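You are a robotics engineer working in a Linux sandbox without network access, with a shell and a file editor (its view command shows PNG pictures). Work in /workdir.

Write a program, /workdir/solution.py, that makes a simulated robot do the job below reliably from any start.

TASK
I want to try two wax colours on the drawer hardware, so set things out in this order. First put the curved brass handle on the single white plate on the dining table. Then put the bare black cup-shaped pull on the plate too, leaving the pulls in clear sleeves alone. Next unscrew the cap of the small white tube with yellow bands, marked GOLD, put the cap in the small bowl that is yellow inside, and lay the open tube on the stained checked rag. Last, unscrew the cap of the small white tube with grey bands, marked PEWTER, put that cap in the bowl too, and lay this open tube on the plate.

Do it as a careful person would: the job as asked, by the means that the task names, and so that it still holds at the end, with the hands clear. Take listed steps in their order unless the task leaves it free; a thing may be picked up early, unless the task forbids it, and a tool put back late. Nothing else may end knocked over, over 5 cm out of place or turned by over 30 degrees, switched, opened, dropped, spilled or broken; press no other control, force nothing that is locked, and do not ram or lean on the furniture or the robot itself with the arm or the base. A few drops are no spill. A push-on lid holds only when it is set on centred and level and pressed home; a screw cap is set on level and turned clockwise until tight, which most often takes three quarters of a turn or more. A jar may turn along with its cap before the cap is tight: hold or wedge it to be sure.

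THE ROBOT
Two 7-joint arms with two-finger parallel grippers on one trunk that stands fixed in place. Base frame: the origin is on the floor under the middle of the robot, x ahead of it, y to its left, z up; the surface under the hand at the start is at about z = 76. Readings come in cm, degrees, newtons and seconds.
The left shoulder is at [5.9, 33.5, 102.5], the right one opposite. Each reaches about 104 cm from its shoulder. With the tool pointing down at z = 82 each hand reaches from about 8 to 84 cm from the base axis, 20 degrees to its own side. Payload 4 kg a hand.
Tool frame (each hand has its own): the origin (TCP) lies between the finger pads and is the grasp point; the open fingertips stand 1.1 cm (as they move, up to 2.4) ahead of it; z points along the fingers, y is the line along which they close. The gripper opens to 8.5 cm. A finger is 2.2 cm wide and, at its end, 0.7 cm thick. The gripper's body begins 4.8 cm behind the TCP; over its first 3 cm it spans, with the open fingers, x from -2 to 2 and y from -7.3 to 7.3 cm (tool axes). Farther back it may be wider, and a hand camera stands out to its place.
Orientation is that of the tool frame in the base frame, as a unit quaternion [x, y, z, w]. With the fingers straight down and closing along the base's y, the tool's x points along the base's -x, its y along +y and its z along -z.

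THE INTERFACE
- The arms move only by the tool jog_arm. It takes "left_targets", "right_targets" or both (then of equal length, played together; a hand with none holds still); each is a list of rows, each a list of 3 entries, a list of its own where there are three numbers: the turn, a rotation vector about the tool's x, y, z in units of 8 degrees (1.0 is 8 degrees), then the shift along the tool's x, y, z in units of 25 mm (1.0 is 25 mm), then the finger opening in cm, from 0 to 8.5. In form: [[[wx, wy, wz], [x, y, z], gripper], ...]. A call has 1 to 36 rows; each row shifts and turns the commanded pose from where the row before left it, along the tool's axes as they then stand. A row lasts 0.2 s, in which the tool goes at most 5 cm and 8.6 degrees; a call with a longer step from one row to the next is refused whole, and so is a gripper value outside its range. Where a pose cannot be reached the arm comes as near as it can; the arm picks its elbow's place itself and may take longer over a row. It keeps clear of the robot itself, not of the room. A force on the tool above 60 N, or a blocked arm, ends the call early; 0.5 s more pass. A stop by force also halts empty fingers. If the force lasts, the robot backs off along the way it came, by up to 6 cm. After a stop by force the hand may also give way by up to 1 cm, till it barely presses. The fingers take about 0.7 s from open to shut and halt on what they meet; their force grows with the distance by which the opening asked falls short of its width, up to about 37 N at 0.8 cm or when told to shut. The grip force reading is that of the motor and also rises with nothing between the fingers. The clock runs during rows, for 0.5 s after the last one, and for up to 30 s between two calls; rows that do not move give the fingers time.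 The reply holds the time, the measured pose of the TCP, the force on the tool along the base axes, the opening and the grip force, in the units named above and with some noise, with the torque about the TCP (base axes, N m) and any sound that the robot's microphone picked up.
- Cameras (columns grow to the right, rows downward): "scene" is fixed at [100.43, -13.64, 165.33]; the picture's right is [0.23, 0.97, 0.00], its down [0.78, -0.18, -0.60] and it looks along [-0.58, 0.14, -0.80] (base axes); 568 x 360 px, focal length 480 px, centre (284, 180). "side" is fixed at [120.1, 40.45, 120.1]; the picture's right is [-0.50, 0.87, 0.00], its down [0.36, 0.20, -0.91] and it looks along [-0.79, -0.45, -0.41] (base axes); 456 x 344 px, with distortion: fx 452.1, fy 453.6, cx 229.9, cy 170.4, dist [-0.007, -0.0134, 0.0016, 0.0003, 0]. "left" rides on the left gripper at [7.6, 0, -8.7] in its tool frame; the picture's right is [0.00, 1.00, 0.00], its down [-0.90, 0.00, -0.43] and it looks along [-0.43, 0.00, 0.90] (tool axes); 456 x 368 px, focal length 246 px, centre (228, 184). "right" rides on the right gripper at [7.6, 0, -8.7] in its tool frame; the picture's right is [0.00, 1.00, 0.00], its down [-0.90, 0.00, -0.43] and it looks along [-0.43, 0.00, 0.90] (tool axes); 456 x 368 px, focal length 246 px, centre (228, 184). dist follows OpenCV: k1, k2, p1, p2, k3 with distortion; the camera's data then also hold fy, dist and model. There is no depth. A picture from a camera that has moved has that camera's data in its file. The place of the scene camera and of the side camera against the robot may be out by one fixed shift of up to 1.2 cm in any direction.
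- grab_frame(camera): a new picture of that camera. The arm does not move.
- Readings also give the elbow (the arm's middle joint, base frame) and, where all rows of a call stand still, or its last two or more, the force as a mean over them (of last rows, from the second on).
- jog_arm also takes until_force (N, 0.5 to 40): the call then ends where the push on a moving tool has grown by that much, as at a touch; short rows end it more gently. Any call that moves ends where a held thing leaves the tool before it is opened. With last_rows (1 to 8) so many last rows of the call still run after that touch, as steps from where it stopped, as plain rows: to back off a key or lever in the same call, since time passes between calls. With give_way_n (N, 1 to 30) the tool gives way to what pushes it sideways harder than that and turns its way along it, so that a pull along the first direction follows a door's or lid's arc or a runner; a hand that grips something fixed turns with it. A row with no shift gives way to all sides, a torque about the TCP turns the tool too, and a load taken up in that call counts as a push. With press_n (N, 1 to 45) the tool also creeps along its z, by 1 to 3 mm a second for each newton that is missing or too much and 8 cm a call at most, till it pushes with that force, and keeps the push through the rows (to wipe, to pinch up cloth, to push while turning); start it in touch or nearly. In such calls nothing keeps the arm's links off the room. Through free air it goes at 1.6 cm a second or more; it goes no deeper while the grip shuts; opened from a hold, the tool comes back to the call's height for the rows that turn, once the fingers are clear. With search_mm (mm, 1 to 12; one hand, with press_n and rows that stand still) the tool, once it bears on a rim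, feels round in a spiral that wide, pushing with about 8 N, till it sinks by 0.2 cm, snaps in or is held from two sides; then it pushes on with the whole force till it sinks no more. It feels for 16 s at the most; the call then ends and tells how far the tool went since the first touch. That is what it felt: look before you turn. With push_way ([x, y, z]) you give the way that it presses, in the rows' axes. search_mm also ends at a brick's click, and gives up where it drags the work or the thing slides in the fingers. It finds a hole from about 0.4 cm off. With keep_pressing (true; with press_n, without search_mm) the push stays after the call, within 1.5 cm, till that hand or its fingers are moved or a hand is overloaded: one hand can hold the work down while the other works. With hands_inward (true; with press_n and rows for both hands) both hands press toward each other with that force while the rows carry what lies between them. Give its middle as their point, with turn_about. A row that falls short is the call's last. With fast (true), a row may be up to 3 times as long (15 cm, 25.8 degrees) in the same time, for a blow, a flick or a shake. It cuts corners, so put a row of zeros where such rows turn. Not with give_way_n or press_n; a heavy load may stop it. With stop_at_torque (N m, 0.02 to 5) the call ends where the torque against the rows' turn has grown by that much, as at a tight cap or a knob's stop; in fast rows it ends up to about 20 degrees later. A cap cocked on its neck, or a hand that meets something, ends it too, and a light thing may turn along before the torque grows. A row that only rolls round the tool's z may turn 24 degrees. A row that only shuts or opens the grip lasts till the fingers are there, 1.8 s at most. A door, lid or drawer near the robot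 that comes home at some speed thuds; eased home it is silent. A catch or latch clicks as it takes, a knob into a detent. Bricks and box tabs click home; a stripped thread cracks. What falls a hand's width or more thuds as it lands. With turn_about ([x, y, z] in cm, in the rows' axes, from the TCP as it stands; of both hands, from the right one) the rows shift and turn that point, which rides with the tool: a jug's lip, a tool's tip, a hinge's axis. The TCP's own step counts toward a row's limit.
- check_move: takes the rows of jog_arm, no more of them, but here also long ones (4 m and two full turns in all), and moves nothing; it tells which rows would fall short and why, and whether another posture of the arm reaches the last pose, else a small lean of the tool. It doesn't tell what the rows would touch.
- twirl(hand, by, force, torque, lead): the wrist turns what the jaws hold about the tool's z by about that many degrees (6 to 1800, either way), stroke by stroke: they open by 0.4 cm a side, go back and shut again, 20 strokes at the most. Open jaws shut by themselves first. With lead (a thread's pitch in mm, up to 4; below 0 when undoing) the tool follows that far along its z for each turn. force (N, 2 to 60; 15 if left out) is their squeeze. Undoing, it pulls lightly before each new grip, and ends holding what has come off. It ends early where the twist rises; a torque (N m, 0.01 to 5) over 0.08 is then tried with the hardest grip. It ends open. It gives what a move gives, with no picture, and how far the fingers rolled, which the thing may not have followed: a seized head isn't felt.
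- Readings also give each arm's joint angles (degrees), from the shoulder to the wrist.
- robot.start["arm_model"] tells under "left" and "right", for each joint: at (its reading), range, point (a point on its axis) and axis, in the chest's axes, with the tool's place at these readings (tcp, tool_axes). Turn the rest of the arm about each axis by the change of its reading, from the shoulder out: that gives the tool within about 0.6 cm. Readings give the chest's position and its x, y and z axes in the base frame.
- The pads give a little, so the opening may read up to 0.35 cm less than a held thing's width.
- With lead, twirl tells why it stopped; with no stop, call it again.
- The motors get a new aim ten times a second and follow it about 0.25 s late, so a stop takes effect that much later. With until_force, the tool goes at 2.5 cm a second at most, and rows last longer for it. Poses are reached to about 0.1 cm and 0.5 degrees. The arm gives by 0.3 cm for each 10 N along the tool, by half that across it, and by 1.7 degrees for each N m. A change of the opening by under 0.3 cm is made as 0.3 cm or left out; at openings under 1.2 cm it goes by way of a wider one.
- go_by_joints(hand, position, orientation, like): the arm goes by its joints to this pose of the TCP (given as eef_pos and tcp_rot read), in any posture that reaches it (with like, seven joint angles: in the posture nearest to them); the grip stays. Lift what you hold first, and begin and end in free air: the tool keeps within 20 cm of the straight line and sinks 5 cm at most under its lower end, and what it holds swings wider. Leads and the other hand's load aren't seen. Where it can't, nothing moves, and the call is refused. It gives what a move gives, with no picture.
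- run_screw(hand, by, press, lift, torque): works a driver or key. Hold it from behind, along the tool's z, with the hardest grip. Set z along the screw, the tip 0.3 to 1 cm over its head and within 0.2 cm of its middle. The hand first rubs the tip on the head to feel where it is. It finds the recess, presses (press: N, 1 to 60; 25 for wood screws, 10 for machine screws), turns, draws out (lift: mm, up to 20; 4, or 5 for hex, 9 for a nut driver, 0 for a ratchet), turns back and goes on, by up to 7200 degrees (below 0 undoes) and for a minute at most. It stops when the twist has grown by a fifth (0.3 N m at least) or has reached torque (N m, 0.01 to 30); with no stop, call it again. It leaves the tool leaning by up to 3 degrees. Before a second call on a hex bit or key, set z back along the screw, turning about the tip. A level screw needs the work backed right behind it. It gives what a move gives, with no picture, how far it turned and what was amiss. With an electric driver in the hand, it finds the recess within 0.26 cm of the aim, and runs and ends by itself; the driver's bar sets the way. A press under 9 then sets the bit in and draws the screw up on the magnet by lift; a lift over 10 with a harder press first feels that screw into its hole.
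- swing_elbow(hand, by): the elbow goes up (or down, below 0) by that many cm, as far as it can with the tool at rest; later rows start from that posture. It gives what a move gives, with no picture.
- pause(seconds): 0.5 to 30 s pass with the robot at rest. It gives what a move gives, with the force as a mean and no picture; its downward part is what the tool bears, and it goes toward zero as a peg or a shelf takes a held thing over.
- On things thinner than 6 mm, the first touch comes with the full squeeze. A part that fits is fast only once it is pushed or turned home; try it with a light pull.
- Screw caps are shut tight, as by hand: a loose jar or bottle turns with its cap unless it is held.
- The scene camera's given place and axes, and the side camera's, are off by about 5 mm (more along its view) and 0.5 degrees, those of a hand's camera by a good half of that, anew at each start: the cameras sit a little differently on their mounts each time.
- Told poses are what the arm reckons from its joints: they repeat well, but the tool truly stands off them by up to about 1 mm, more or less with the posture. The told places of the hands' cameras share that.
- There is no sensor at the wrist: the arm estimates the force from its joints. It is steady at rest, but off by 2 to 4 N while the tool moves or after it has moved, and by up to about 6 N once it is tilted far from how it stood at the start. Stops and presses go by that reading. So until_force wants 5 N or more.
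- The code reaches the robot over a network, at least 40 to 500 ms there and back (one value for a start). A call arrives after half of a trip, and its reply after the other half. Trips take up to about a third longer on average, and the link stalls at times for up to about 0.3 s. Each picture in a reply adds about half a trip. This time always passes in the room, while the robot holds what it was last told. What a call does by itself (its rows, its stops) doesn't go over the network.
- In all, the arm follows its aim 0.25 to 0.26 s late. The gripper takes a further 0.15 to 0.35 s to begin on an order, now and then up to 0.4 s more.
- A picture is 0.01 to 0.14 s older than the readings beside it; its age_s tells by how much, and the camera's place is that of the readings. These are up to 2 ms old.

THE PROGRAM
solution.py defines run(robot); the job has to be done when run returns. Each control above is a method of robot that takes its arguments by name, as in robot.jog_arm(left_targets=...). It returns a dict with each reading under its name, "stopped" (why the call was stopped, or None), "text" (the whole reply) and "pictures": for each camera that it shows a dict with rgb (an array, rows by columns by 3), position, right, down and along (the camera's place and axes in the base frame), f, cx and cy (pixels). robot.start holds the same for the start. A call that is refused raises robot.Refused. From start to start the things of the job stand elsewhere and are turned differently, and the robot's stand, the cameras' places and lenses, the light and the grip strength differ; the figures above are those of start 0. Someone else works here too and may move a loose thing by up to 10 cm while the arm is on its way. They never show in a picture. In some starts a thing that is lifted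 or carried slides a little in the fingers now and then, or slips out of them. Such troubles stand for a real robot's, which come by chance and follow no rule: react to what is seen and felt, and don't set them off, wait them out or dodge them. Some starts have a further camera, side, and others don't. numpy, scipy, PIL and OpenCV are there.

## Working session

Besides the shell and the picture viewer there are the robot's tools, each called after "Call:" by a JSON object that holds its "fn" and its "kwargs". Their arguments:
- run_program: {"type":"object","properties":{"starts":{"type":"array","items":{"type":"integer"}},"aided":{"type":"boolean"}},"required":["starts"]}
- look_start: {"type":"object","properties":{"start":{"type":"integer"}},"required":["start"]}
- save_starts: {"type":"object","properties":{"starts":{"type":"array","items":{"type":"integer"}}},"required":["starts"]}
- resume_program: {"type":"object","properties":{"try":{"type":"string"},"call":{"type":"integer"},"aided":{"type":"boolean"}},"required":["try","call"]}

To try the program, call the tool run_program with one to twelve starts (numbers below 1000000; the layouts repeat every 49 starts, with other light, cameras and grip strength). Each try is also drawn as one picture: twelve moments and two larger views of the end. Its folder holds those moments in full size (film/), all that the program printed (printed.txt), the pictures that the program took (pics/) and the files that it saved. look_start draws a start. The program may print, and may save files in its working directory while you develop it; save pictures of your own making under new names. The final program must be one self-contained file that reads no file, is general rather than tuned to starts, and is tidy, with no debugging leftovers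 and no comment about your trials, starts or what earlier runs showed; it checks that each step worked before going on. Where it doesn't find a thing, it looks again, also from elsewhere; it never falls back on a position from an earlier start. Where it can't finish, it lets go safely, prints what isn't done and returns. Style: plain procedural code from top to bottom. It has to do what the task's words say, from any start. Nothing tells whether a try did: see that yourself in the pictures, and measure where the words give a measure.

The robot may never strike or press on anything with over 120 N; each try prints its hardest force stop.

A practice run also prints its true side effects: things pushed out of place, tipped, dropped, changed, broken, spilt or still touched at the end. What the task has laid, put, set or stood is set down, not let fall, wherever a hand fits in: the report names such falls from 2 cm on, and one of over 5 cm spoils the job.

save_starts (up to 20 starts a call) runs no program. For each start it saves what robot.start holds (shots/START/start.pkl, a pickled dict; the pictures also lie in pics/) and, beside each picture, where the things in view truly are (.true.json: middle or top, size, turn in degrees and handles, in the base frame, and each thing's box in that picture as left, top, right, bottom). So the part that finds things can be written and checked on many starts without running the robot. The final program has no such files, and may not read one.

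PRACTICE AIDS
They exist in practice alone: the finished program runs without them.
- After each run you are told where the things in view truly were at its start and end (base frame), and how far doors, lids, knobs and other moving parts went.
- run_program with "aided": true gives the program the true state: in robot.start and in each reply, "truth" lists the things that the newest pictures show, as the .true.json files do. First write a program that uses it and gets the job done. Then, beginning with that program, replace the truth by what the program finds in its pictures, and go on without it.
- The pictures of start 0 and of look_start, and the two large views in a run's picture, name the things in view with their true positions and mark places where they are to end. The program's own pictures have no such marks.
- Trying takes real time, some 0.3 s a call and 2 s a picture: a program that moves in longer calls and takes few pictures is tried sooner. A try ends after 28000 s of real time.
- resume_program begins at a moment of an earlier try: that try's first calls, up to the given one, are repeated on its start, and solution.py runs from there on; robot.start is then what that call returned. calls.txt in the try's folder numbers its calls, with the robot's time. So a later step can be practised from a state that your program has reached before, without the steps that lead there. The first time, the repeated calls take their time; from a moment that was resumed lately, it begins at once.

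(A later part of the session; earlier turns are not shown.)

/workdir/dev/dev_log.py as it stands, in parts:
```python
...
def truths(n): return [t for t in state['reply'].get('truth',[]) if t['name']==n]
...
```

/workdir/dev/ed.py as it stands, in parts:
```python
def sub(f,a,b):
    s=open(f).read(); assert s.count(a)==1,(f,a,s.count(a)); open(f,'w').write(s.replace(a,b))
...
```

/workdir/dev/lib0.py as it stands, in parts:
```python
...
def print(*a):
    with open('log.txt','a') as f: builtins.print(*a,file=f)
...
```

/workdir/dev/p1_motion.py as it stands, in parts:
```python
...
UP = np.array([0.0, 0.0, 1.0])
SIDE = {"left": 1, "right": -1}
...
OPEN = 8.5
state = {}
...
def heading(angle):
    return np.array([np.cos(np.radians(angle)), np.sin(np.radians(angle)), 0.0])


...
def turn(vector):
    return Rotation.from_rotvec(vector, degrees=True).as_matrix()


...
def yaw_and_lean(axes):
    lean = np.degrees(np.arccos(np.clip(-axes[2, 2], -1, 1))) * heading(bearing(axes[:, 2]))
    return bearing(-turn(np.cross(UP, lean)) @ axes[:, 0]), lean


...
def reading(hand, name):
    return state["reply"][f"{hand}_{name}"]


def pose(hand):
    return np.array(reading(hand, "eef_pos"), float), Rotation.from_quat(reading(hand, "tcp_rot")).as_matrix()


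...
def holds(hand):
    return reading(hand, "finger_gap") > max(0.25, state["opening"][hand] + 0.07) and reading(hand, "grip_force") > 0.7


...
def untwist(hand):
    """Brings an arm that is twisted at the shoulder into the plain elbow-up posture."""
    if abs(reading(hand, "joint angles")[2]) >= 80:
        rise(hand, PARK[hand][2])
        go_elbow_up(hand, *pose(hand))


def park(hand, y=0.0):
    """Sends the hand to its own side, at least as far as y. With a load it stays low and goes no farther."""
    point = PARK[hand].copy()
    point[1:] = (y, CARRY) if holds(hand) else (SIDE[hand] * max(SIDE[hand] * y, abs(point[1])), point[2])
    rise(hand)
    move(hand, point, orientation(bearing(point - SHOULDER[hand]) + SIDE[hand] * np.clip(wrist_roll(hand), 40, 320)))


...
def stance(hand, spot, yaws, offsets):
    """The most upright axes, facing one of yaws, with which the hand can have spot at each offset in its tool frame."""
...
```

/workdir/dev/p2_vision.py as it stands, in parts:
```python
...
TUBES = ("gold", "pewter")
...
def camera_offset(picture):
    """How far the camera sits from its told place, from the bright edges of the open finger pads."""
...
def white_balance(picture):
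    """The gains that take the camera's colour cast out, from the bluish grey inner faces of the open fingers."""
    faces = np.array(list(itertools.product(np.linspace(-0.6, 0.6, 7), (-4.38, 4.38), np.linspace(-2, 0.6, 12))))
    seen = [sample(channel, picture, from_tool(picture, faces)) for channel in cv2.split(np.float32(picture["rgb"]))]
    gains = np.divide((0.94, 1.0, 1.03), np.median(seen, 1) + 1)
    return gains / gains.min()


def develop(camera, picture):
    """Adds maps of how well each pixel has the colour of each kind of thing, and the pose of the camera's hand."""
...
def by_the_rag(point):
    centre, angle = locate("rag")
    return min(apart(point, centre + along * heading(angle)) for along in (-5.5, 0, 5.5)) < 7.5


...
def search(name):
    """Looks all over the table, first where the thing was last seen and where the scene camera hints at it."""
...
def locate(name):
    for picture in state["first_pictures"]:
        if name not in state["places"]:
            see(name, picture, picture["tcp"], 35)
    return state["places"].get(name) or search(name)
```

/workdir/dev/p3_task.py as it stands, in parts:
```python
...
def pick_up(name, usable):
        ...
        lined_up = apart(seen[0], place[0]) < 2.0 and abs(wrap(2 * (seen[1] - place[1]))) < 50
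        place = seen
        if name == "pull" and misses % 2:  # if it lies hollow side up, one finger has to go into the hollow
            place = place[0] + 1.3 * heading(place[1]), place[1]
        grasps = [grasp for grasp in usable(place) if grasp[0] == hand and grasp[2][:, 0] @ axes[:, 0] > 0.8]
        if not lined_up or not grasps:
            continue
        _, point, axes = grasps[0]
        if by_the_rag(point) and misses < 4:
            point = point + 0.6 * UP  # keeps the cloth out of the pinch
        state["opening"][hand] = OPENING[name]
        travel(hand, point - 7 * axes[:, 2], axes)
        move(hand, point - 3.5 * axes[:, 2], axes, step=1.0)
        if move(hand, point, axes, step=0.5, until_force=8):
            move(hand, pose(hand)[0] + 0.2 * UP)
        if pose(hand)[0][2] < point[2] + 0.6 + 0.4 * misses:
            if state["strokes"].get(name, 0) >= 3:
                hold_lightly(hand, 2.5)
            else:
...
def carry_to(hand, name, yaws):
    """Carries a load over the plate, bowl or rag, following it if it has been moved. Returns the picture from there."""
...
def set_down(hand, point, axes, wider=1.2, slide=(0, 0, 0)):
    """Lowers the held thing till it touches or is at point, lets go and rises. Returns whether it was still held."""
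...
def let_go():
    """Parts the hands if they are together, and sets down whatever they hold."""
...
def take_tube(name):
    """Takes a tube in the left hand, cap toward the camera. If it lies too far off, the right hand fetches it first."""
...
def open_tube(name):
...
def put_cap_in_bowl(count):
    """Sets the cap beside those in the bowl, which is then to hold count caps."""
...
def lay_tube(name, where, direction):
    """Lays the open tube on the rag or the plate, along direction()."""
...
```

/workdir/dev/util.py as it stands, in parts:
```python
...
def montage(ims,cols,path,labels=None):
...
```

Call:
{"fn": "run_program", "kwargs": {"starts": [159,116,197,257]}}

```text
start 159: the program ran to its end; ended at 501 s after 273 calls; force stops 0; side effects: none; picture: runs/042_start159/film.png
truly, at the start (base frame, cm): curved brass handle middle [50.2, 10.6, 76.5], turned 3.0 degrees; tea plate middle [30.6, 0.7, 77.0], turned -175.0 degrees; cup pull middle [59.5, 21.7, 77.1], turned 32.0 degrees; gold wax tube middle [46.6, -8.6, 76.7], turned 110.0 degrees; small bowl middle [34.9, -44.2, 78.3], turned -88.0 degrees; checked rag middle [42.9, 28.0, 76.3], its own corners [[37.8, 36.7, 76.8], [35.5, 26.0, 76.3], [52.8, 20.3, 76.1], [53.7, 24.9, 76.6]], 100% lying open; pewter wax tube middle [45.3, -19.0, 76.7], turned 120.0 degrees; tube cap middle [48.5, -17.1, 77.2], turned 120.0 degrees; tube cap middle [50.1, -7.3, 77.2], turned 110.0 degrees; pull sleeve middle [61.9, -19.3, 77.0], its own corners [[65.4, -11.6, 76.8], [56.2, -12.8, 76.4], [59.2, -27.1, 77.0], [67.3, -25.7, 77.0]], 92% lying open; wrapped cup pull middle [62.2, -20.4, 77.2], turned 100.0 degrees; pull sleeve middle [62.7, -1.8, 77.0], its own corners [[55.8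, -6.7, 76.9], [64.4, -10.3, 76.4], [69.0, 3.6, 77.0], [61.2, 6.4, 77.0]], 93% lying open; wrapped cup pull middle [63.0, -0.7, 77.2], turned -110.0 degrees; empty sleeve middle [56.0, -37.8, 76.1], its own corners [[52.7, -46.2, 76.2], [61.9, -44.5, 76.3], [59.2, -29.8, 76.1], [50.2, -31.4, 76.3]], 100% lying open; pull sleeve middle [73.2, -35.0, 77.0], its own corners [[65.3, -32.2, 76.8], [67.3, -41.4, 76.4], [81.3, -37.1, 77.0], [79.2, -29.2, 77.1]], 92% lying open; wrapped cup pull middle [74.3, -34.7, 77.2], turned -165.0 degrees
truly, at the end (base frame, cm): curved brass handle middle [35.5, 1.1, 78.1], turned -89.0 degrees; tea plate middle [30.6, 0.7, 77.0], turned -175.0 degrees; cup pull middle [27.9, 0.2, 77.6], turned 96.0 degrees; gold wax tube middle [41.8, 26.3, 76.8], turned 58.0 degrees; small bowl middle [34.9, -44.2, 78.3], turned -88.0 degrees; checked rag middle [42.4, 27.3, 76.3], its own corners [[37.3, 36.0, 76.8], [34.9, 25.4, 76.3], [52.1, 19.5, 76.1], [53.1, 24.0, 76.7]], 100% lying open; pewter wax tube middle [33.9, 0.6, 77.2], turned 179.0 degrees; tube cap middle [35.9, -43.2, 77.4], turned -138.0 degrees; tube cap middle [33.8, -44.9, 77.4], turned -144.0 degrees; empty sleeve middle [56.0, -37.8, 76.1], its own corners [[52.7, -46.2, 76.2], [61.9, -44.5, 76.3], [59.2, -29.8, 76.1], [50.2, -31.4, 76.3]], 100% lying open; wrapped cup pull middle [62.2, -20.4, 77.2], turned 100.0 degrees; pull sleeve middle [61.9, -19.3, 77.0], its own corners [[65.4, -11.6, 76.8], [56.2, -12.8, 76.4], [59.2, -27.1, 77.0], [67.3, -25.7, 77.0]], 92% lying open; pull sleeve middle [73.2, -35.0, 77.0], its own corners [[65.3, -32.2, 76.8], [67.3, -41.4, 76.4], [81.3, -37.1, 77.0], [79.2, -29.2, 77.1]], 92% lying open; wrapped cup pull middle [74.3, -34.7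, 77.2], turned -165.0 degrees; machine screw middle [69.7, -53.1, 76.3], turned -20.0 degrees; machine screw middle [69.8, -56.4, 76.3], turned 8.0 degrees

start 116: the program ran to its end; ended at 352 s after 185 calls; force stops 0; side effects: none; picture: runs/042_start116/film.png
truly, at the start (base frame, cm): curved brass handle middle [57.3, 15.5, 76.5], turned 98.0 degrees; tea plate middle [37.2, 7.6, 77.0], turned -173.0 degrees; cup pull middle [73.6, 3.4, 77.1], turned 83.0 degrees; gold wax tube middle [46.6, -8.6, 76.7], turned 110.0 degrees; small bowl middle [38.6, -31.2, 78.3], turned -76.0 degrees; checked rag middle [42.9, 28.0, 76.3], its own corners [[37.8, 36.7, 76.8], [35.5, 26.0, 76.3], [52.8, 20.3, 76.1], [53.7, 24.9, 76.6]], 100% lying open; pewter wax tube middle [45.3, -19.0, 76.7], turned 120.0 degrees; tube cap middle [48.5, -17.1, 77.2], turned 120.0 degrees; tube cap middle [50.1, -7.3, 77.2], turned 110.0 degrees; pull sleeve middle [61.9, -19.3, 77.0], its own corners [[65.4, -11.6, 76.8], [56.2, -12.8, 76.4], [59.2, -27.1, 77.0], [67.3, -25.7, 77.0]], 92% lying open; wrapped cup pull middle [62.2, -20.4, 77.2], turned 100.0 degrees; pull sleeve middle [62.7, -1.8, 77.0], its own corners [[55.8, -6.7, 76.9], [64.4, -10.3, 76.4], [69.0, 3.6, 77.0], [61.2, 6.4, 77.0]], 93% lying open; wrapped cup pull middle [63.0, -0.7, 77.2], turned -110.0 degrees; empty sleeve middle [56.0, -37.8, 76.1], its own corners [[52.7, -46.2, 76.2], [61.9, -44.5, 76.3], [59.2, -29.8, 76.1], [50.2, -31.4, 76.3]], 100% lying open; pull sleeve middle [73.2, -35.0, 77.0], its own corners [[65.3, -32.2, 76.8], [67.3, -41.4, 76.4], [81.3, -37.1, 77.0], [79.2, -29.2, 77.1]], 92% lying open; wrapped cup pull middle [74.3, -34.7, 77.2], turned -165.0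 degrees
truly, at the end (base frame, cm): curved brass handle middle [42.2, 7.2, 78.1], turned -91.0 degrees; tea plate middle [37.1, 7.6, 77.0], turned -173.0 degrees; cup pull middle [33.9, 7.7, 77.6], turned 88.0 degrees; gold wax tube middle [43.6, 26.8, 76.9], turned -122.0 degrees; small bowl middle [38.6, -31.2, 78.3], turned -76.0 degrees; checked rag middle [42.9, 28.0, 76.3], its own corners [[37.8, 36.6, 76.9], [35.5, 26.0, 76.3], [52.8, 20.3, 76.1], [53.7, 24.8, 76.8]], 100% lying open; pewter wax tube middle [39.6, 7.6, 77.2], turned -178.0 degrees; tube cap middle [37.8, -32.4, 77.4], turned -114.0 degrees; tube cap middle [39.2, -30.1, 77.4], turned -114.0 degrees; empty sleeve middle [56.0, -37.8, 76.1], its own corners [[52.7, -46.2, 76.2], [61.9, -44.5, 76.3], [59.2, -29.8, 76.1], [50.2, -31.4, 76.3]], 100% lying open; wrapped cup pull middle [62.2, -20.4, 77.2], turned 100.0 degrees; pull sleeve middle [61.9, -19.3, 77.0], its own corners [[65.4, -11.6, 76.8], [56.2, -12.8, 76.4], [59.2, -27.1, 77.0], [67.3, -25.7, 77.0]], 92% lying open; pull sleeve middle [73.2, -35.0, 77.0], its own corners [[65.3, -32.2, 76.8], [67.3, -41.4, 76.4], [81.3, -37.1, 77.0], [79.2, -29.2, 77.1]], 92% lying open; wrapped cup pull middle [74.3, -34.7, 77.2], turned -165.0 degrees; machine screw middle [69.7, -53.1, 76.3], turned -20.0 degrees; machine screw middle [69.8, -56.4, 76.3], turned 8.0 degrees

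start 197: the program ran to its end; ended at 388 s after 175 calls; force stops 0; side effects: none; picture: runs/042_start197/film.png
truly, at the start (base frame, cm): curved brass handle middle [68.9, 6.0, 76.5], turned -39.0 degrees; tea plate middle [41.9, -6.0, 77.0], turned 180.0 degrees; cup pull middle [64.7, 22.1, 77.1], turned -86.0 degrees; gold wax tube middle [51.6, -18.6, 76.7], turned 110.0 degrees; small bowl middle [44.3, -55.0, 78.3], turned 37.0 degrees; checked rag middle [47.9, 18.0, 76.3], its own corners [[42.8, 26.7, 76.8], [40.5, 16.0, 76.3], [57.7, 10.3, 76.1], [58.7, 14.9, 76.6]], 100% lying open; pewter wax tube middle [50.3, -29.0, 76.7], turned 120.0 degrees; tube cap middle [53.5, -27.1, 77.2], turned 120.0 degrees; tube cap middle [55.1, -17.3, 77.2], turned 110.0 degrees; pull sleeve middle [66.9, -29.3, 77.0], its own corners [[70.4, -21.6, 76.8], [61.2, -22.8, 76.4], [64.2, -37.1, 77.0], [72.3, -35.7, 77.0]], 92% lying open; wrapped cup pull middle [67.2, -30.4, 77.2], turned 100.0 degrees; pull sleeve middle [67.6, -11.8, 77.0], its own corners [[60.8, -16.7, 76.9], [69.4, -20.3, 76.4], [74.0, -6.4, 77.0], [66.2, -3.6, 77.0]], 93% lying open; wrapped cup pull middle [68.0, -10.7, 77.2], turned -110.0 degrees; empty sleeve middle [61.0, -47.8, 76.1], its own corners [[57.7, -56.2, 76.2], [66.9, -54.5, 76.3], [64.2, -39.8, 76.1], [55.2, -41.4, 76.3]], 100% lying open; machine screw middle [80.2, 4.5, 76.4], turned 37.0 degrees; machine screw middle [80.8, 4.2, 76.4], turned -142.0 degrees
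truly, at the end (base frame, cm): curved brass handle middle [46.7, -5.7, 78.0], turned -90.0 degrees; tea plate middle [41.9, -6.0, 77.0], turned 180.0 degrees; cup pull middle [38.9, -6.4, 77.6], turned 96.0 degrees; gold wax tube middle [48.2, 16.8, 76.9], turned -118.0 degrees; small bowl middle [44.3, -55.0, 78.3], turned 37.0 degrees; checked rag middle [47.9, 18.0, 76.3], its own corners [[42.8, 26.6, 76.9], [40.5, 16.0, 76.2], [57.8, 10.3, 76.1], [58.7, 14.8, 76.8]], 100% lying open; pewter wax tube middle [44.3, -5.1, 77.5], turned 175.0 degrees; tube cap middle [45.6, -54.3, 77.4], turned -148.0 degrees; tube cap middle [43.4, -55.8, 77.4], turned -148.0 degrees; empty sleeve middle [61.0, -47.8, 76.1], its own corners [[57.7, -56.2, 76.2], [66.9, -54.5, 76.3], [64.2, -39.8, 76.1], [55.2, -41.4, 76.3]], 100% lying open; pull sleeve middle [66.9, -29.3, 77.0], its own corners [[70.4, -21.6, 76.8], [61.2, -22.8, 76.4], [64.2, -37.1, 77.0], [72.3, -35.7, 77.0]], 92% lying open; wrapped cup pull middle [67.2, -30.4, 77.2], turned 100.0 degrees; pull sleeve middle [67.6, -11.8, 77.0], its own corners [[60.8, -16.7, 76.9], [69.4, -20.3, 76.4], [74.0, -6.4, 77.0], [66.2, -3.6, 77.0]], 93% lying open; wrapped cup pull middle [68.0, -10.7, 77.2], turned -110.0 degrees; pull sleeve middle [78.2, -45.0, 77.0], its own corners [[70.3, -42.2, 76.8], [72.3, -51.4, 76.4], [86.3, -47.1, 77.0], [84.2, -39.2, 77.1]], 92% lying open

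start 257: the program ran to its end; ended at 361 s after 159 calls; force stops 0; side effects: none; picture: runs/042_start257/film.png
truly, at the start (base frame, cm): curved brass handle middle [50.2, 10.6, 76.5], turned 3.0 degrees; tea plate middle [30.6, 0.7, 77.0], turned -175.0 degrees; cup pull middle [59.5, 21.7, 77.1], turned 32.0 degrees; gold wax tube middle [46.6, -8.6, 76.7], turned 110.0 degrees; small bowl middle [34.9, -44.2, 78.3], turned -88.0 degrees; checked rag middle [42.9, 28.0, 76.3], its own corners [[37.8, 36.7, 76.8], [35.5, 26.0, 76.3], [52.8, 20.3, 76.1], [53.7, 24.9, 76.6]], 100% lying open; pewter wax tube middle [45.3, -19.0, 76.7], turned 120.0 degrees; tube cap middle [48.5, -17.1, 77.2], turned 120.0 degrees; pull sleeve middle [61.9, -19.3, 77.0], its own corners [[65.4, -11.6, 76.8], [56.2, -12.8, 76.4], [59.2, -27.1, 77.0], [67.3, -25.7, 77.0]], 92% lying open; wrapped cup pull middle [62.2, -20.4, 77.2], turned 100.0 degrees; tube cap middle [50.1, -7.3, 77.2], turned 110.0 degrees; empty sleeve middle [56.0, -37.8, 76.1], its own corners [[52.7, -46.2, 76.2], [61.9, -44.5, 76.3], [59.2, -29.8, 76.1], [50.2, -31.4, 76.3]], 100% lying open; pull sleeve middle [62.7, -1.8, 77.0], its own corners [[55.8, -6.7, 76.9], [64.4, -10.3, 76.4], [69.0, 3.6, 77.0], [61.2, 6.4, 77.0]], 93% lying open; wrapped cup pull middle [63.0, -0.7, 77.2], turned -110.0 degrees; machine screw middle [75.2, 14.5, 76.4], turned 37.0 degrees; machine screw middle [75.8, 14.2, 76.4], turned -142.0 degrees
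truly, at the end (base frame, cm): curved brass handle middle [35.5, 0.2, 78.1], turned -90.0 degrees; tea plate middle [30.5, 0.7, 77.0], turned -175.0 degrees; cup pull middle [27.4, 0.5, 77.6], turned 94.0 degrees; gold wax tube middle [43.6, 27.1, 76.9], turned -120.0 degrees; small bowl middle [34.9, -44.2, 78.3], turned -88.0 degrees; checked rag middle [42.9, 28.0, 76.3], its own corners [[37.8, 36.6, 76.9], [35.5, 26.0, 76.3], [52.8, 20.3, 76.1], [53.7, 24.9, 76.8]], 100% lying open; pewter wax tube middle [33.0, 0.4, 77.2], turned -176.0 degrees; tube cap middle [36.1, -43.2, 77.4], turned -139.0 degrees; tube cap middle [34.2, -44.8, 77.4], turned -137.0 degrees; empty sleeve middle [56.0, -37.8, 76.1], its own corners [[52.7, -46.2, 76.2], [61.9, -44.5, 76.3], [59.2, -29.8, 76.1], [50.2, -31.4, 76.3]], 100% lying open; wrapped cup pull middle [62.2, -20.4, 77.2], turned 100.0 degrees; pull sleeve middle [61.9, -19.3, 77.0], its own corners [[65.4, -11.6, 76.8], [56.2, -12.8, 76.4], [59.2, -27.1, 77.0], [67.3, -25.7, 77.0]], 92% lying open; pull sleeve middle [73.2, -35.0, 77.0], its own corners [[65.3, -32.2, 76.8], [67.3, -41.4, 76.4], [81.3, -37.1, 77.0], [79.2, -29.2, 77.1]], 92% lying open; wrapped cup pull middle [74.3, -34.7, 77.2], turned -165.0 degrees; machine screw middle [69.7, -53.1, 76.3], turned -20.0 degrees; machine screw middle [69.8, -56.4, 76.3], turned 8.0 degrees
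```

```bash
cd /workdir; cat dev/p1_motion.py dev/p2_vision.py dev/p3_task.py | diff - solution.py && echo same; for s in 159 116 197 257; do echo "== $s"; cat runs/042_start$s/printed.txt; ls runs/042_start$s/pics | grep png | tr '\n' ' '; echo; done
```

```text
same
== 159
000_left.png 000_right.png 000_scene.png 000_side.png 001_scene.png 003_right.png 004_scene.png 009_left.png 010_scene.png 012_left.png 015_left.png 024_left.png 034_left.png 037_left.png 050_left.png 062_left.png 063_scene.png 065_right.png 068_left.png 077_left.png 109_left.png 114_right.png 124_right.png 125_scene.png 129_right.png 133_left.png 145_left.png 150_scene.png 152_right.png 154_right.png 157_left.png 160_left.png 178_left.png 195_left.png 209_left.png 228_left.png 241_left.png 249_left.png 253_left.png 260_left.png 288_left.png 291_right.png 301_right.png 304_left.png 312_left.png 
== 116
000_left.png 000_right.png 000_scene.png 000_side.png 001_scene.png 003_left.png 006_left.png 016_left.png 026_left.png 027_scene.png 031_right.png 035_left.png 044_left.png 048_right.png 057_right.png 066_right.png 078_right.png 079_scene.png 081_right.png 085_left.png 094_left.png 124_left.png 128_right.png 138_right.png 141_left.png 150_left.png 153_left.png 161_left.png 192_left.png 196_right.png 205_right.png 208_left.png 217_left.png 
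== 197
000_left.png 000_right.png 000_scene.png 000_side.png 001_scene.png 004_left.png 006_left.png 017_left.png 027_left.png 030_left.png 039_left.png 052_left.png 053_scene.png 055_right.png 058_left.png 067_left.png 100_left.png 103_right.png 114_right.png 117_left.png 126_left.png 128_right.png 136_right.png 147_left.png 155_left.png 184_left.png 188_right.png 197_right.png 201_left.png 209_left.png 
== 257
000_left.png 000_right.png 000_scene.png 000_side.png 001_scene.png 003_right.png 007_left.png 017_left.png 027_left.png 030_left.png 039_left.png 052_left.png 053_scene.png 055_right.png 058_left.png 067_left.png 100_left.png 103_right.png 114_right.png 118_left.png 127_left.png 129_left.png 137_left.png 167_left.png 170_right.png 180_right.png 183_left.png 192_left.png 
```

View /workdir/runs/042_start159/film.png

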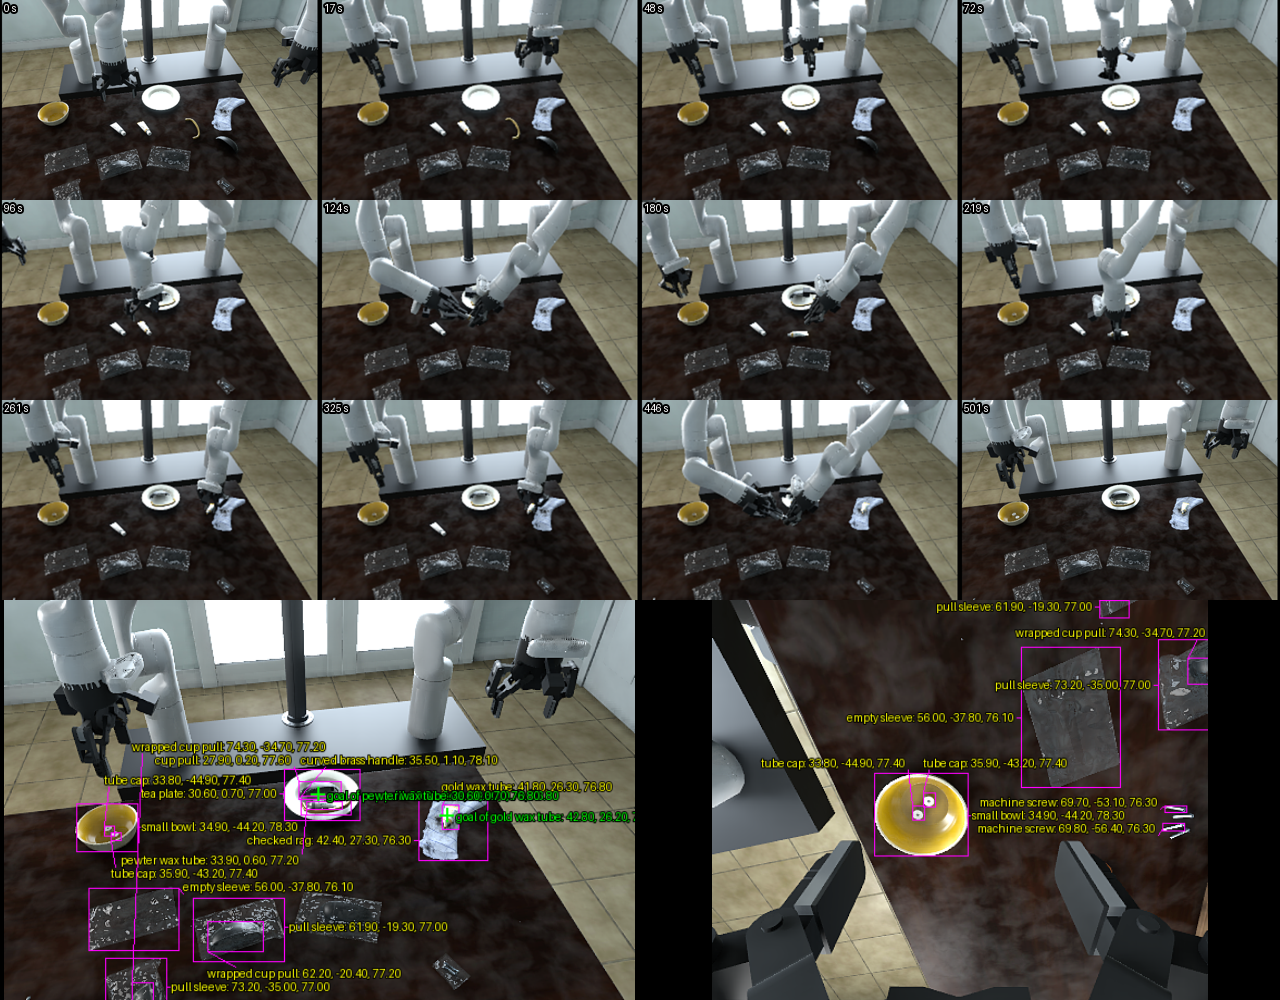

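```bash
cd /workdir/dev; python - <<'E'
from util import *
from PIL import Image
import numpy as np
names="109_left 129_right 133_left 145_left 154_right 157_left 160_left 178_left 195_left 209_left 228_left 241_left 249_left".split()
ims=[np.array(Image.open(f'/workdir/runs/042_start159/pics/{n}.png').convert('RGB')) for n in names[1:]]
montage(ims,4,'/workdir/view/a.png',names[1:])
E
sed -n 100,215p /workdir/runs/042_start159/calls.txt | cut -c1-170
```

```text
100 193.4 s grab_frame
101 194.9 s jog_arm
102 198.7 s jog_arm
103 202.9 s jog_arm
104 203.1 s grab_frame
105 207.2 s jog_arm
106 210.6 s jog_arm
107 210.7 s grab_frame
108 213.4 s jog_arm
109 214.8 s jog_arm
110 217.1 s jog_arm
111 218.8 s jog_arm
112 220.5 s jog_arm
113 222.2 s jog_arm
114 223.8 s jog_arm
115 225.5 s jog_arm
116 227.8 s jog_arm
117 228.9 s jog_arm
118 229.1 s grab_frame
119 230.8 s jog_arm
120 232.5 s jog_arm
121 233.6 s jog_arm
122 233.7 s grab_frame
123 236.9 s jog_arm
124 237.1 s grab_frame
125 239.1 s jog_arm
126 239.2 s grab_frame
127 242.2 s jog_arm
128 244.1 s jog_arm
129 244.3 s grab_frame
130 247.1 s jog_arm
131 247.2 s grab_frame
132 249.3 s jog_arm
133 250.8 s jog_arm
134 252.8 s jog_arm
135 254.5 s jog_arm
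136 256.2 s jog_arm
137 257.7 s jog_arm
138 260.0 s jog_arm
139 261.5 s jog_arm
140 263.1 s jog_arm
141 264.8 s jog_arm
142 266.5 s jog_arm
143 268.2 s jog_arm
144 269.7 s jog_arm
145 270.7 s jog_arm
146 272.0 s jog_arm
147 273.6 s jog_arm
148 273.8 s grab_frame
149 276.0 s jog_arm
150 277.5 s jog_arm
151 279.7 s jog_arm
152 281.6 s jog_arm
153 283.1 s jog_arm
154 284.8 s jog_arm
155 286.9 s jog_arm
156 288.4 s jog_arm
157 290.0 s jog_arm
158 291.7 s jog_arm
159 293.4 s jog_arm
160 294.4 s jog_arm
161 295.7 s jog_arm
162 297.5 s jog_arm
163 297.7 s grab_frame
164 299.6 s jog_arm
165 301.1 s jog_arm
166 303.2 s jog_arm
167 304.8 s jog_arm
168 306.5 s jog_arm
169 308.2 s jog_arm
170 309.9 s jog_arm
171 311.6 s jog_arm
172 313.4 s jog_arm
173 314.4 s jog_arm
174 315.7 s jog_arm
175 317.3 s jog_arm
176 317.5 s grab_frame
177 319.4 s jog_arm
178 320.9 s jog_arm
179 323.0 s jog_arm
180 324.7 s jog_arm
181 326.4 s jog_arm
182 328.0 s jog_arm
183 330.3 s jog_arm
184 332.1 s jog_arm
185 333.7 s jog_arm
186 335.4 s jog_arm
187 336.9 s jog_arm
188 338.6 s jog_arm
189 340.1 s jog_arm
190 341.1 s jog_arm
191 342.4 s jog_arm
192 343.9 s jog_arm
193 344.1 s grab_frame
194 346.1 s jog_arm
195 347.6 s jog_arm
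196 349.9 s jog_arm
197 351.8 s jog_arm
198 353.5 s jog_arm
199 355.0 s jog_arm
200 356.7 s jog_arm
201 358.1 s jog_arm
202 359.8 s jog_arm
203 361.5 s jog_arm
204 363.0 s jog_arm
205 363.1 s grab_frame
206 364.7 s jog_arm
207 366.4 s jog_arm
208 369.3 s jog_arm
209 370.9 s jog_arm
210 372.2 s jog_arm
211 373.3 s jog_arm
212 374.9 s jog_arm
213 375.1 s grab_frame
214 377.4 s jog_arm
215 380.9 s jog_arm
```

View /workdir/view/a.png

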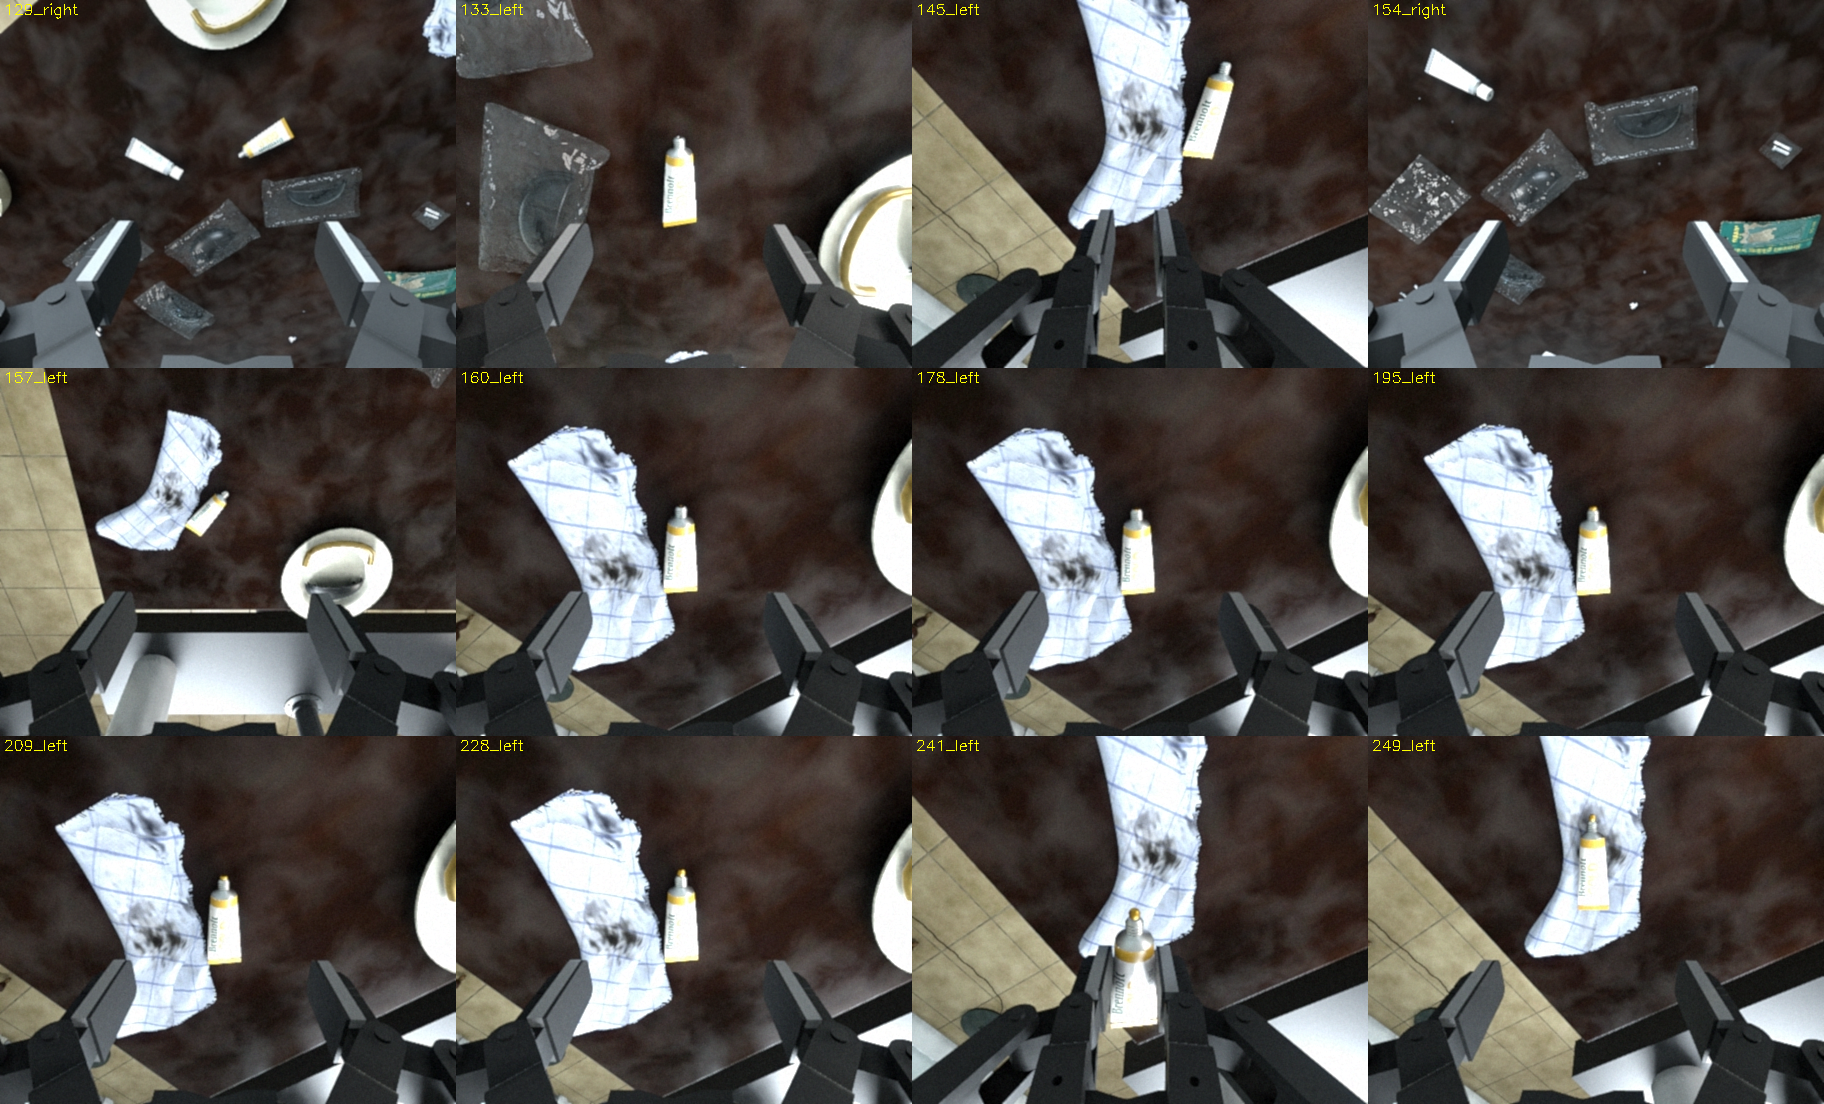

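```bash
cd /workdir/dev; ls; cat t_redrop.py; cat ed.py; cat dev_log.py; ls -t t_*.py | head -5
```

```text
calib.py
calib2.py
data.py
dev_aided.py
dev_log.py
ed.py
ev.py
ev1.py
ev10.py
ev11.py
ev12.py
ev13.py
ev14.out
ev14.py
ev15.py
ev16.py
ev17.py
ev18.py
ev19.py
ev2.py
ev20.py
ev3.py
ev4.py
ev5.py
ev6.py
ev7.py
ev8.py
ev9.py
exp1.py
lib0.py
off.pkl
off2.pkl
p1_motion.py
p1_motion_v19.py
p1_motion_v20.py
p1_motion_v21.py
p1_motion_v31.py
p1_old.py
p2_vision.py
p2_vision_v19.py
p2_vision_v20.py
p2_vision_v21.py
p2_vision_v31.py
p3_task.py
p3_task_aided_old.py
p3_task_v19.py
p3_task_v20.py
p3_task_v21.py
p3_task_v31.py
pullgrips.py
pullstat.py
pullvar.pkl
rep.sh
show.py
show2.py
summ.sh
t_drop.py
t_drop1.py
t_lift.py
t_pull.py
t_redrop.py
t_resume.py
t_resume2.py
tubes.pkl
util.py
v1.py
v2.py
v3.py
v4.py
v5.py
v6.py
v7.py


def run(robot):
    state.update(robot=robot, reply=robot.start, places={}, offset={}, gains={},
                 opening={hand: OPEN for hand in SIDE}, strokes={name: 0 for name in TUBES})
    for hand in SIDE:
        state["offset"][hand] = camera_offset(develop(hand, robot.start["pictures"][hand]))
        state["gains"][hand] = white_balance(develop(hand, robot.start["pictures"][hand]))
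    state["first_pictures"] = [develop(hand, robot.start["pictures"][hand]) for hand in SIDE]
    for hand in SIDE: untwist(hand)
    locate("plate"); locate("rag")
    home=locate('pull')[0].copy()
    global pinch
    _p=pinch; out=[]
    def pinch(hand,o):
        t=truths('cup pull'); _p(hand,o); out.append('%s:%.1f'%(t[0]['tilt'] if t else '?',reading(hand,'finger_gap')))
    try:
        for k in range(8):
            (hand,point,axes),place=pick_up('pull',lambda place: plan_grasps('pull',place,['left'])[:40])
            out.append('OK%.1f |'%reading(hand,'finger_gap'))
            travel(hand,level(home,85),stance(hand,home,[yaw_and_lean(axes)[0],60],[(0,0,9)]))
            grip(hand,5)
    except RuntimeError as e: out.append(str(e))
    print(*out)
def sub(f,a,b):
    s=open(f).read(); assert s.count(a)==1,(f,a,s.count(a)); open(f,'w').write(s.replace(a,b))
m='p1_motion.py'; v='p2_vision.py'; t='p3_task.py'


# ---------------------------------------------------------------- DEV
import pickle, builtins, time as _time, sys as _sys
np.set_printoptions(precision=2,suppress=True,linewidth=200)
def log(*a):
    with open('log.txt','a') as f: builtins.print(*a,file=f)
def truths(n): return [t for t in state['reply'].get('truth',[]) if t['name']==n]
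NAMES=dict(handle='curved brass handle',pull='cup pull',gold='gold wax tube',pewter='pewter wax tube',plate='tea plate',bowl='small bowl',rag='checked rag',cap='tube cap')
def _tag():
    f=_sys._getframe(2); n=[]
    while f and f.f_code.co_name!='run':
        if f.f_code.co_name not in('photo','look_at','wrapped','<listcomp>','locate'): n.append(f.f_code.co_name.replace('_','')+('-'+f.f_locals['name'] if isinstance(f.f_locals.get('name'),str) else ''))
        f=f.f_back
    return n[0] if n else 'start'
_develop=develop
def develop(cam,pic):
    n=state['n']=state.get('n',0)+1; tag=_tag()
    if n>4 or tag!='start':
        pickle.dump(dict(pic=pic,cam=cam,reply={k:v for k,v in state['reply'].items() if k not in('pictures','text')}),open(f'p{n:02d}_{tag}_{cam}.pkl','wb')); log('PIC',n,tag,cam)
    return _develop(cam,pic)
def _wrap(name,fmt):
    f=globals()[name]
    def wrapped(*a,**k):
        r=f(*a,**k); log(name.upper(),*fmt(a,r)); return r
    globals()[name]=wrapped
_wrap('sightings',lambda a,r:[a[0][0],*['%.2f/%.2f@%.1f,%.1f,%d'%(s[0],s[1],s[2][0],s[2][1],s[3]) for s in r[:3]]])
_wrap('see',lambda a,r:[a[0],r and (r[0][:2],int(r[1])),'true',*[(t['centre'],t.get('yaw'),t.get('tilt')) for t in truths(NAMES[a[0]])]])
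_wrap('area',lambda a,r:[a[1],round(r,1)])
_wrap('bands',lambda a,r:[a[1],round(r,1)])
_wrap('changed_area',lambda a,r:[round(r,1)])
_wrap('clear_spot',lambda a,r:[a[1],r-a[2]])
_wrap('camera_offset',lambda a,r:[r]); _wrap('white_balance',lambda a,r:[r])
_wrap('tube_tip',lambda a,r:[(r[0]-a[0]['tcp'])@a[0]['axes'],r[1]])
for _n in('search','unscrew','draw_cap','grip_cap','put_aside','set_down','go_elbow_up'): _wrap(_n,lambda a,r:[*a[:1],r])
_jog=jog
def jog(hand,steps,**stops):
    r=_jog(hand,steps,**stops)
    log('  %5.1f'%state['reply']['clock'],hand[0],len(steps),np.round(pose(hand)[0],2),round(yaw_and_lean(pose(hand)[1])[0]),np.round(yaw_and_lean(pose(hand)[1])[1][:2]),'g',round(state['opening'][hand],2),reading(hand,'finger_gap'),reading(hand,'grip_force'),'F',reading(hand,'ft_force'),'q',np.round(reading(hand,'joint angles')[4:]),'e',round(reading(hand,'elbow')[2]),('STOP '+r[:90]) if r else '',*[l for l in state['reply']['text'].split('\n') if 'sound' in l.lower() or 'out of reach' in l.lower()])
    return r
t_redrop.py
t_resume.py
t_resume2.py
t_drop1.py
t_drop.py
```

```bash
cd /workdir/dev; for p in p1_motion p2_vision p3_task; do cp $p.py ${p}_v42.py; done
python - <<'E'
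from ed import *
sub(t,'''        if by_the_rag(point) and misses < 4:
            point = point + 0.6 * UP  # keeps the cloth out of the pinch
''','''        if by_the_rag(point):  # a higher grasp keeps the cloth out of the pinch
            point = point + max(0.0, (0.3 if name in TUBES else 0.6) - 0.15 * misses) * UP
''')
E
cat > t_ragtube.py <<'E'


def run(robot):
    state.update(robot=robot, reply=robot.start, places={}, offset={}, gains={},
                 opening={hand: OPEN for hand in SIDE}, strokes={name: 0 for name in TUBES})
    for hand in SIDE:
        state["offset"][hand] = camera_offset(develop(hand, robot.start["pictures"][hand]))
        state["gains"][hand] = white_balance(develop(hand, robot.start["pictures"][hand]))
    state["first_pictures"] = [develop(hand, robot.start["pictures"][hand]) for hand in SIDE]
    for hand in SIDE: untwist(hand)
    locate("plate"); locate("rag")
    open_tube("gold"); put_cap_in_bowl(1)
    global hold_lightly
    _p=hold_lightly; out=[]
    def hold_lightly(hand,o):
        _p(hand,o); out.append('z%.2f g%.2f f%.1f'%(pose(hand)[0][2],reading(hand,'finger_gap'),reading(hand,'grip_force')))
    try:
        for a,b in ((0,-5.5),(3,-6),(-3,-5.5),(0,-4.5),(0,-3),(0,0)):
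            if not holds('left'):
                search('gold'); take_tube('gold')
            before=carry_to('left','rag',lambda:(locate('rag')[1],locate('rag')[1]+180))
            yaw=yaw_and_lean(before['axes'])[0]
            spot=locate('rag')[0]+a*heading(-30)+b*heading(60)
            axes=stance("left", spot, [yaw], [(0, 0, 3), (0, 0, 8.5)]) @ turn([0, -7, 0])
            set_down('left',spot+2.9*UP,axes)
            state['places']['gold']=spot,yaw+180
            take_tube('gold')
            out.append('rag %s |\n'%[t['centre'] for t in truths('checked rag')])
        lay_tube("gold", "rag", lambda: locate("rag")[1])
    except RuntimeError as e: out.append(str(e))
    print(*out)
    let_go()
    for hand in SIDE: park(hand)
E
cat p1_motion.py p2_vision.py p3_task.py dev_log.py t_ragtube.py > ../solution.py; python -m py_compile ../solution.py
```

```text
(no output)
```

Call:
{"fn": "run_program", "kwargs": {"starts": [257,197], "aided": true}}

```text
start 257: the program ran to its end; ended at 317 s after 134 calls; force stops 0; side effects: none; picture: runs/043_start257/film.png
truly, at the start (base frame, cm): curved brass handle middle [50.2, 10.6, 76.5], turned 3.0 degrees; tea plate middle [30.6, 0.7, 77.0], turned -175.0 degrees; cup pull middle [59.5, 21.7, 77.1], turned 32.0 degrees; gold wax tube middle [46.6, -8.6, 76.7], turned 110.0 degrees; small bowl middle [34.9, -44.2, 78.3], turned -88.0 degrees; checked rag middle [42.9, 28.0, 76.3], its own corners [[37.8, 36.7, 76.8], [35.5, 26.0, 76.3], [52.8, 20.3, 76.1], [53.7, 24.9, 76.6]], 100% lying open; pewter wax tube middle [45.3, -19.0, 76.7], turned 120.0 degrees; tube cap middle [48.5, -17.1, 77.2], turned 120.0 degrees; pull sleeve middle [61.9, -19.3, 77.0], its own corners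 [[65.4, -11.6, 76.8], [56.2, -12.8, 76.4], [59.2, -27.1, 77.0], [67.3, -25.7, 77.0]], 92% lying open; wrapped cup pull middle [62.2, -20.4, 77.2], turned 100.0 degrees; tube cap middle [50.1, -7.3, 77.2], turned 110.0 degrees; empty sleeve middle [56.0, -37.8, 76.1], its own corners [[52.7, -46.2, 76.2], [61.9, -44.5, 76.3], [59.2, -29.8, 76.1], [50.2, -31.4, 76.3]], 100% lying open; pull sleeve middle [62.7, -1.8, 77.0], its own corners [[55.8, -6.7, 76.9], [64.4, -10.3, 76.4], [69.0, 3.6, 77.0], [61.2, 6.4, 77.0]], 93% lying open; wrapped cup pull middle [63.0, -0.7, 77.2], turned -110.0 degrees; machine screw middle [75.2, 14.5, 76.4], turned 37.0 degrees; machine screw middle [75.8, 14.2, 76.4], turned -142.0 degrees
truly, at the end (base frame, cm): curved brass handle middle [50.2, 10.6, 76.5], turned 3.0 degrees; tea plate middle [30.6, 0.7, 77.0], turned -175.0 degrees; cup pull middle [59.5, 21.7, 77.1], turned 32.0 degrees; gold wax tube middle [40.7, 22.2, 76.7], turned -123.0 degrees; small bowl middle [34.9, -44.2, 78.3], turned -88.0 degrees; checked rag middle [42.9, 28.0, 76.3], its own corners [[37.8, 36.7, 76.8], [35.5, 26.0, 76.4], [52.8, 20.3, 76.1], [53.7, 24.9, 76.6]], 100% lying open; pewter wax tube middle [45.3, -19.0, 76.7], turned 120.0 degrees; tube cap middle [34.2, -44.9, 77.4], turned -138.0 degrees; empty sleeve middle [56.0, -37.8, 76.1], its own corners [[52.7, -46.2, 76.2], [61.9, -44.5, 76.3], [59.2, -29.8, 76.1], [50.2, -31.4, 76.3]], 100% lying open; tube cap middle [48.5, -17.1, 77.2], turned 120.0 degrees; wrapped cup pull middle [62.2, -20.4, 77.2], turned 100.0 degrees; pull sleeve middle [61.9, -19.3, 77.0], its own corners [[65.4, -11.6, 76.8], [56.2, -12.8, 76.4], [59.2, -27.1, 77.0], [67.3, -25.7, 77.0]], 92% lying open; pull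 sleeve middle [73.2, -35.0, 77.0], its own corners [[65.3, -32.2, 76.8], [67.3, -41.4, 76.4], [81.3, -37.1, 77.0], [79.2, -29.2, 77.1]], 92% lying open; wrapped cup pull middle [74.3, -34.7, 77.2], turned -165.0 degrees; machine screw middle [69.7, -53.1, 76.3], turned -20.0 degrees; machine screw middle [69.8, -56.4, 76.3], turned 8.0 degrees
the gold is nowhere to be seen

start 197: the program ran to its end; ended at 300 s after 130 calls; force stops 0; side effects: none; picture: runs/043_start197/film.png
truly, at the start (base frame, cm): curved brass handle middle [68.9, 6.0, 76.5], turned -39.0 degrees; tea plate middle [41.9, -6.0, 77.0], turned 180.0 degrees; cup pull middle [64.7, 22.1, 77.1], turned -86.0 degrees; gold wax tube middle [51.6, -18.6, 76.7], turned 110.0 degrees; small bowl middle [44.3, -55.0, 78.3], turned 37.0 degrees; checked rag middle [47.9, 18.0, 76.3], its own corners [[42.8, 26.7, 76.8], [40.5, 16.0, 76.3], [57.7, 10.3, 76.1], [58.7, 14.9, 76.6]], 100% lying open; pewter wax tube middle [50.3, -29.0, 76.7], turned 120.0 degrees; tube cap middle [53.5, -27.1, 77.2], turned 120.0 degrees; tube cap middle [55.1, -17.3, 77.2], turned 110.0 degrees; pull sleeve middle [66.9, -29.3, 77.0], its own corners [[70.4, -21.6, 76.8], [61.2, -22.8, 76.4], [64.2, -37.1, 77.0], [72.3, -35.7, 77.0]], 92% lying open; wrapped cup pull middle [67.2, -30.4, 77.2], turned 100.0 degrees; pull sleeve middle [67.6, -11.8, 77.0], its own corners [[60.8, -16.7, 76.9], [69.4, -20.3, 76.4], [74.0, -6.4, 77.0], [66.2, -3.6, 77.0]], 93% lying open; wrapped cup pull middle [68.0, -10.7, 77.2], turned -110.0 degrees; empty sleeve middle [61.0, -47.8, 76.1], its own corners [[57.7, -56.2, 76.2], [66.9, -54.5, 76.3], [64.2, -39.8, 76.1], [55.2, -41.4, 76.3]], 100%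 lying open; machine screw middle [80.2, 4.5, 76.4], turned 37.0 degrees; machine screw middle [80.8, 4.2, 76.4], turned -142.0 degrees
truly, at the end (base frame, cm): curved brass handle middle [68.9, 6.0, 76.5], turned -39.0 degrees; tea plate middle [41.9, -6.0, 77.0], turned 180.0 degrees; cup pull middle [64.7, 22.1, 77.1], turned -86.0 degrees; gold wax tube middle [45.4, 12.2, 76.7], turned -120.0 degrees; small bowl middle [44.3, -55.0, 78.3], turned 37.0 degrees; checked rag middle [47.9, 18.0, 76.3], its own corners [[42.8, 26.7, 76.8], [40.5, 16.0, 76.3], [57.7, 10.3, 76.1], [58.7, 14.9, 76.6]], 100% lying open; pewter wax tube middle [50.3, -29.0, 76.7], turned 120.0 degrees; tube cap middle [53.5, -27.1, 77.2], turned 120.0 degrees; tube cap middle [43.4, -55.6, 77.4], turned -150.0 degrees; empty sleeve middle [61.0, -47.8, 76.1], its own corners [[57.7, -56.2, 76.2], [66.9, -54.5, 76.3], [64.2, -39.8, 76.1], [55.2, -41.4, 76.3]], 100% lying open; pull sleeve middle [66.9, -29.3, 77.0], its own corners [[70.4, -21.6, 76.8], [61.2, -22.8, 76.4], [64.2, -37.1, 77.0], [72.3, -35.7, 77.0]], 92% lying open; wrapped cup pull middle [67.2, -30.4, 77.2], turned 100.0 degrees; pull sleeve middle [67.6, -11.8, 77.0], its own corners [[60.8, -16.7, 76.9], [69.4, -20.3, 76.4], [74.0, -6.4, 77.0], [66.2, -3.6, 77.0]], 93% lying open; wrapped cup pull middle [68.0, -10.7, 77.2], turned -110.0 degrees; pull sleeve middle [78.2, -45.0, 77.0], its own corners [[70.3, -42.2, 76.8], [72.3, -51.4, 76.4], [86.3, -47.1, 77.0], [84.2, -39.2, 77.1]], 92% lying open
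the gold is nowhere to be seen
```

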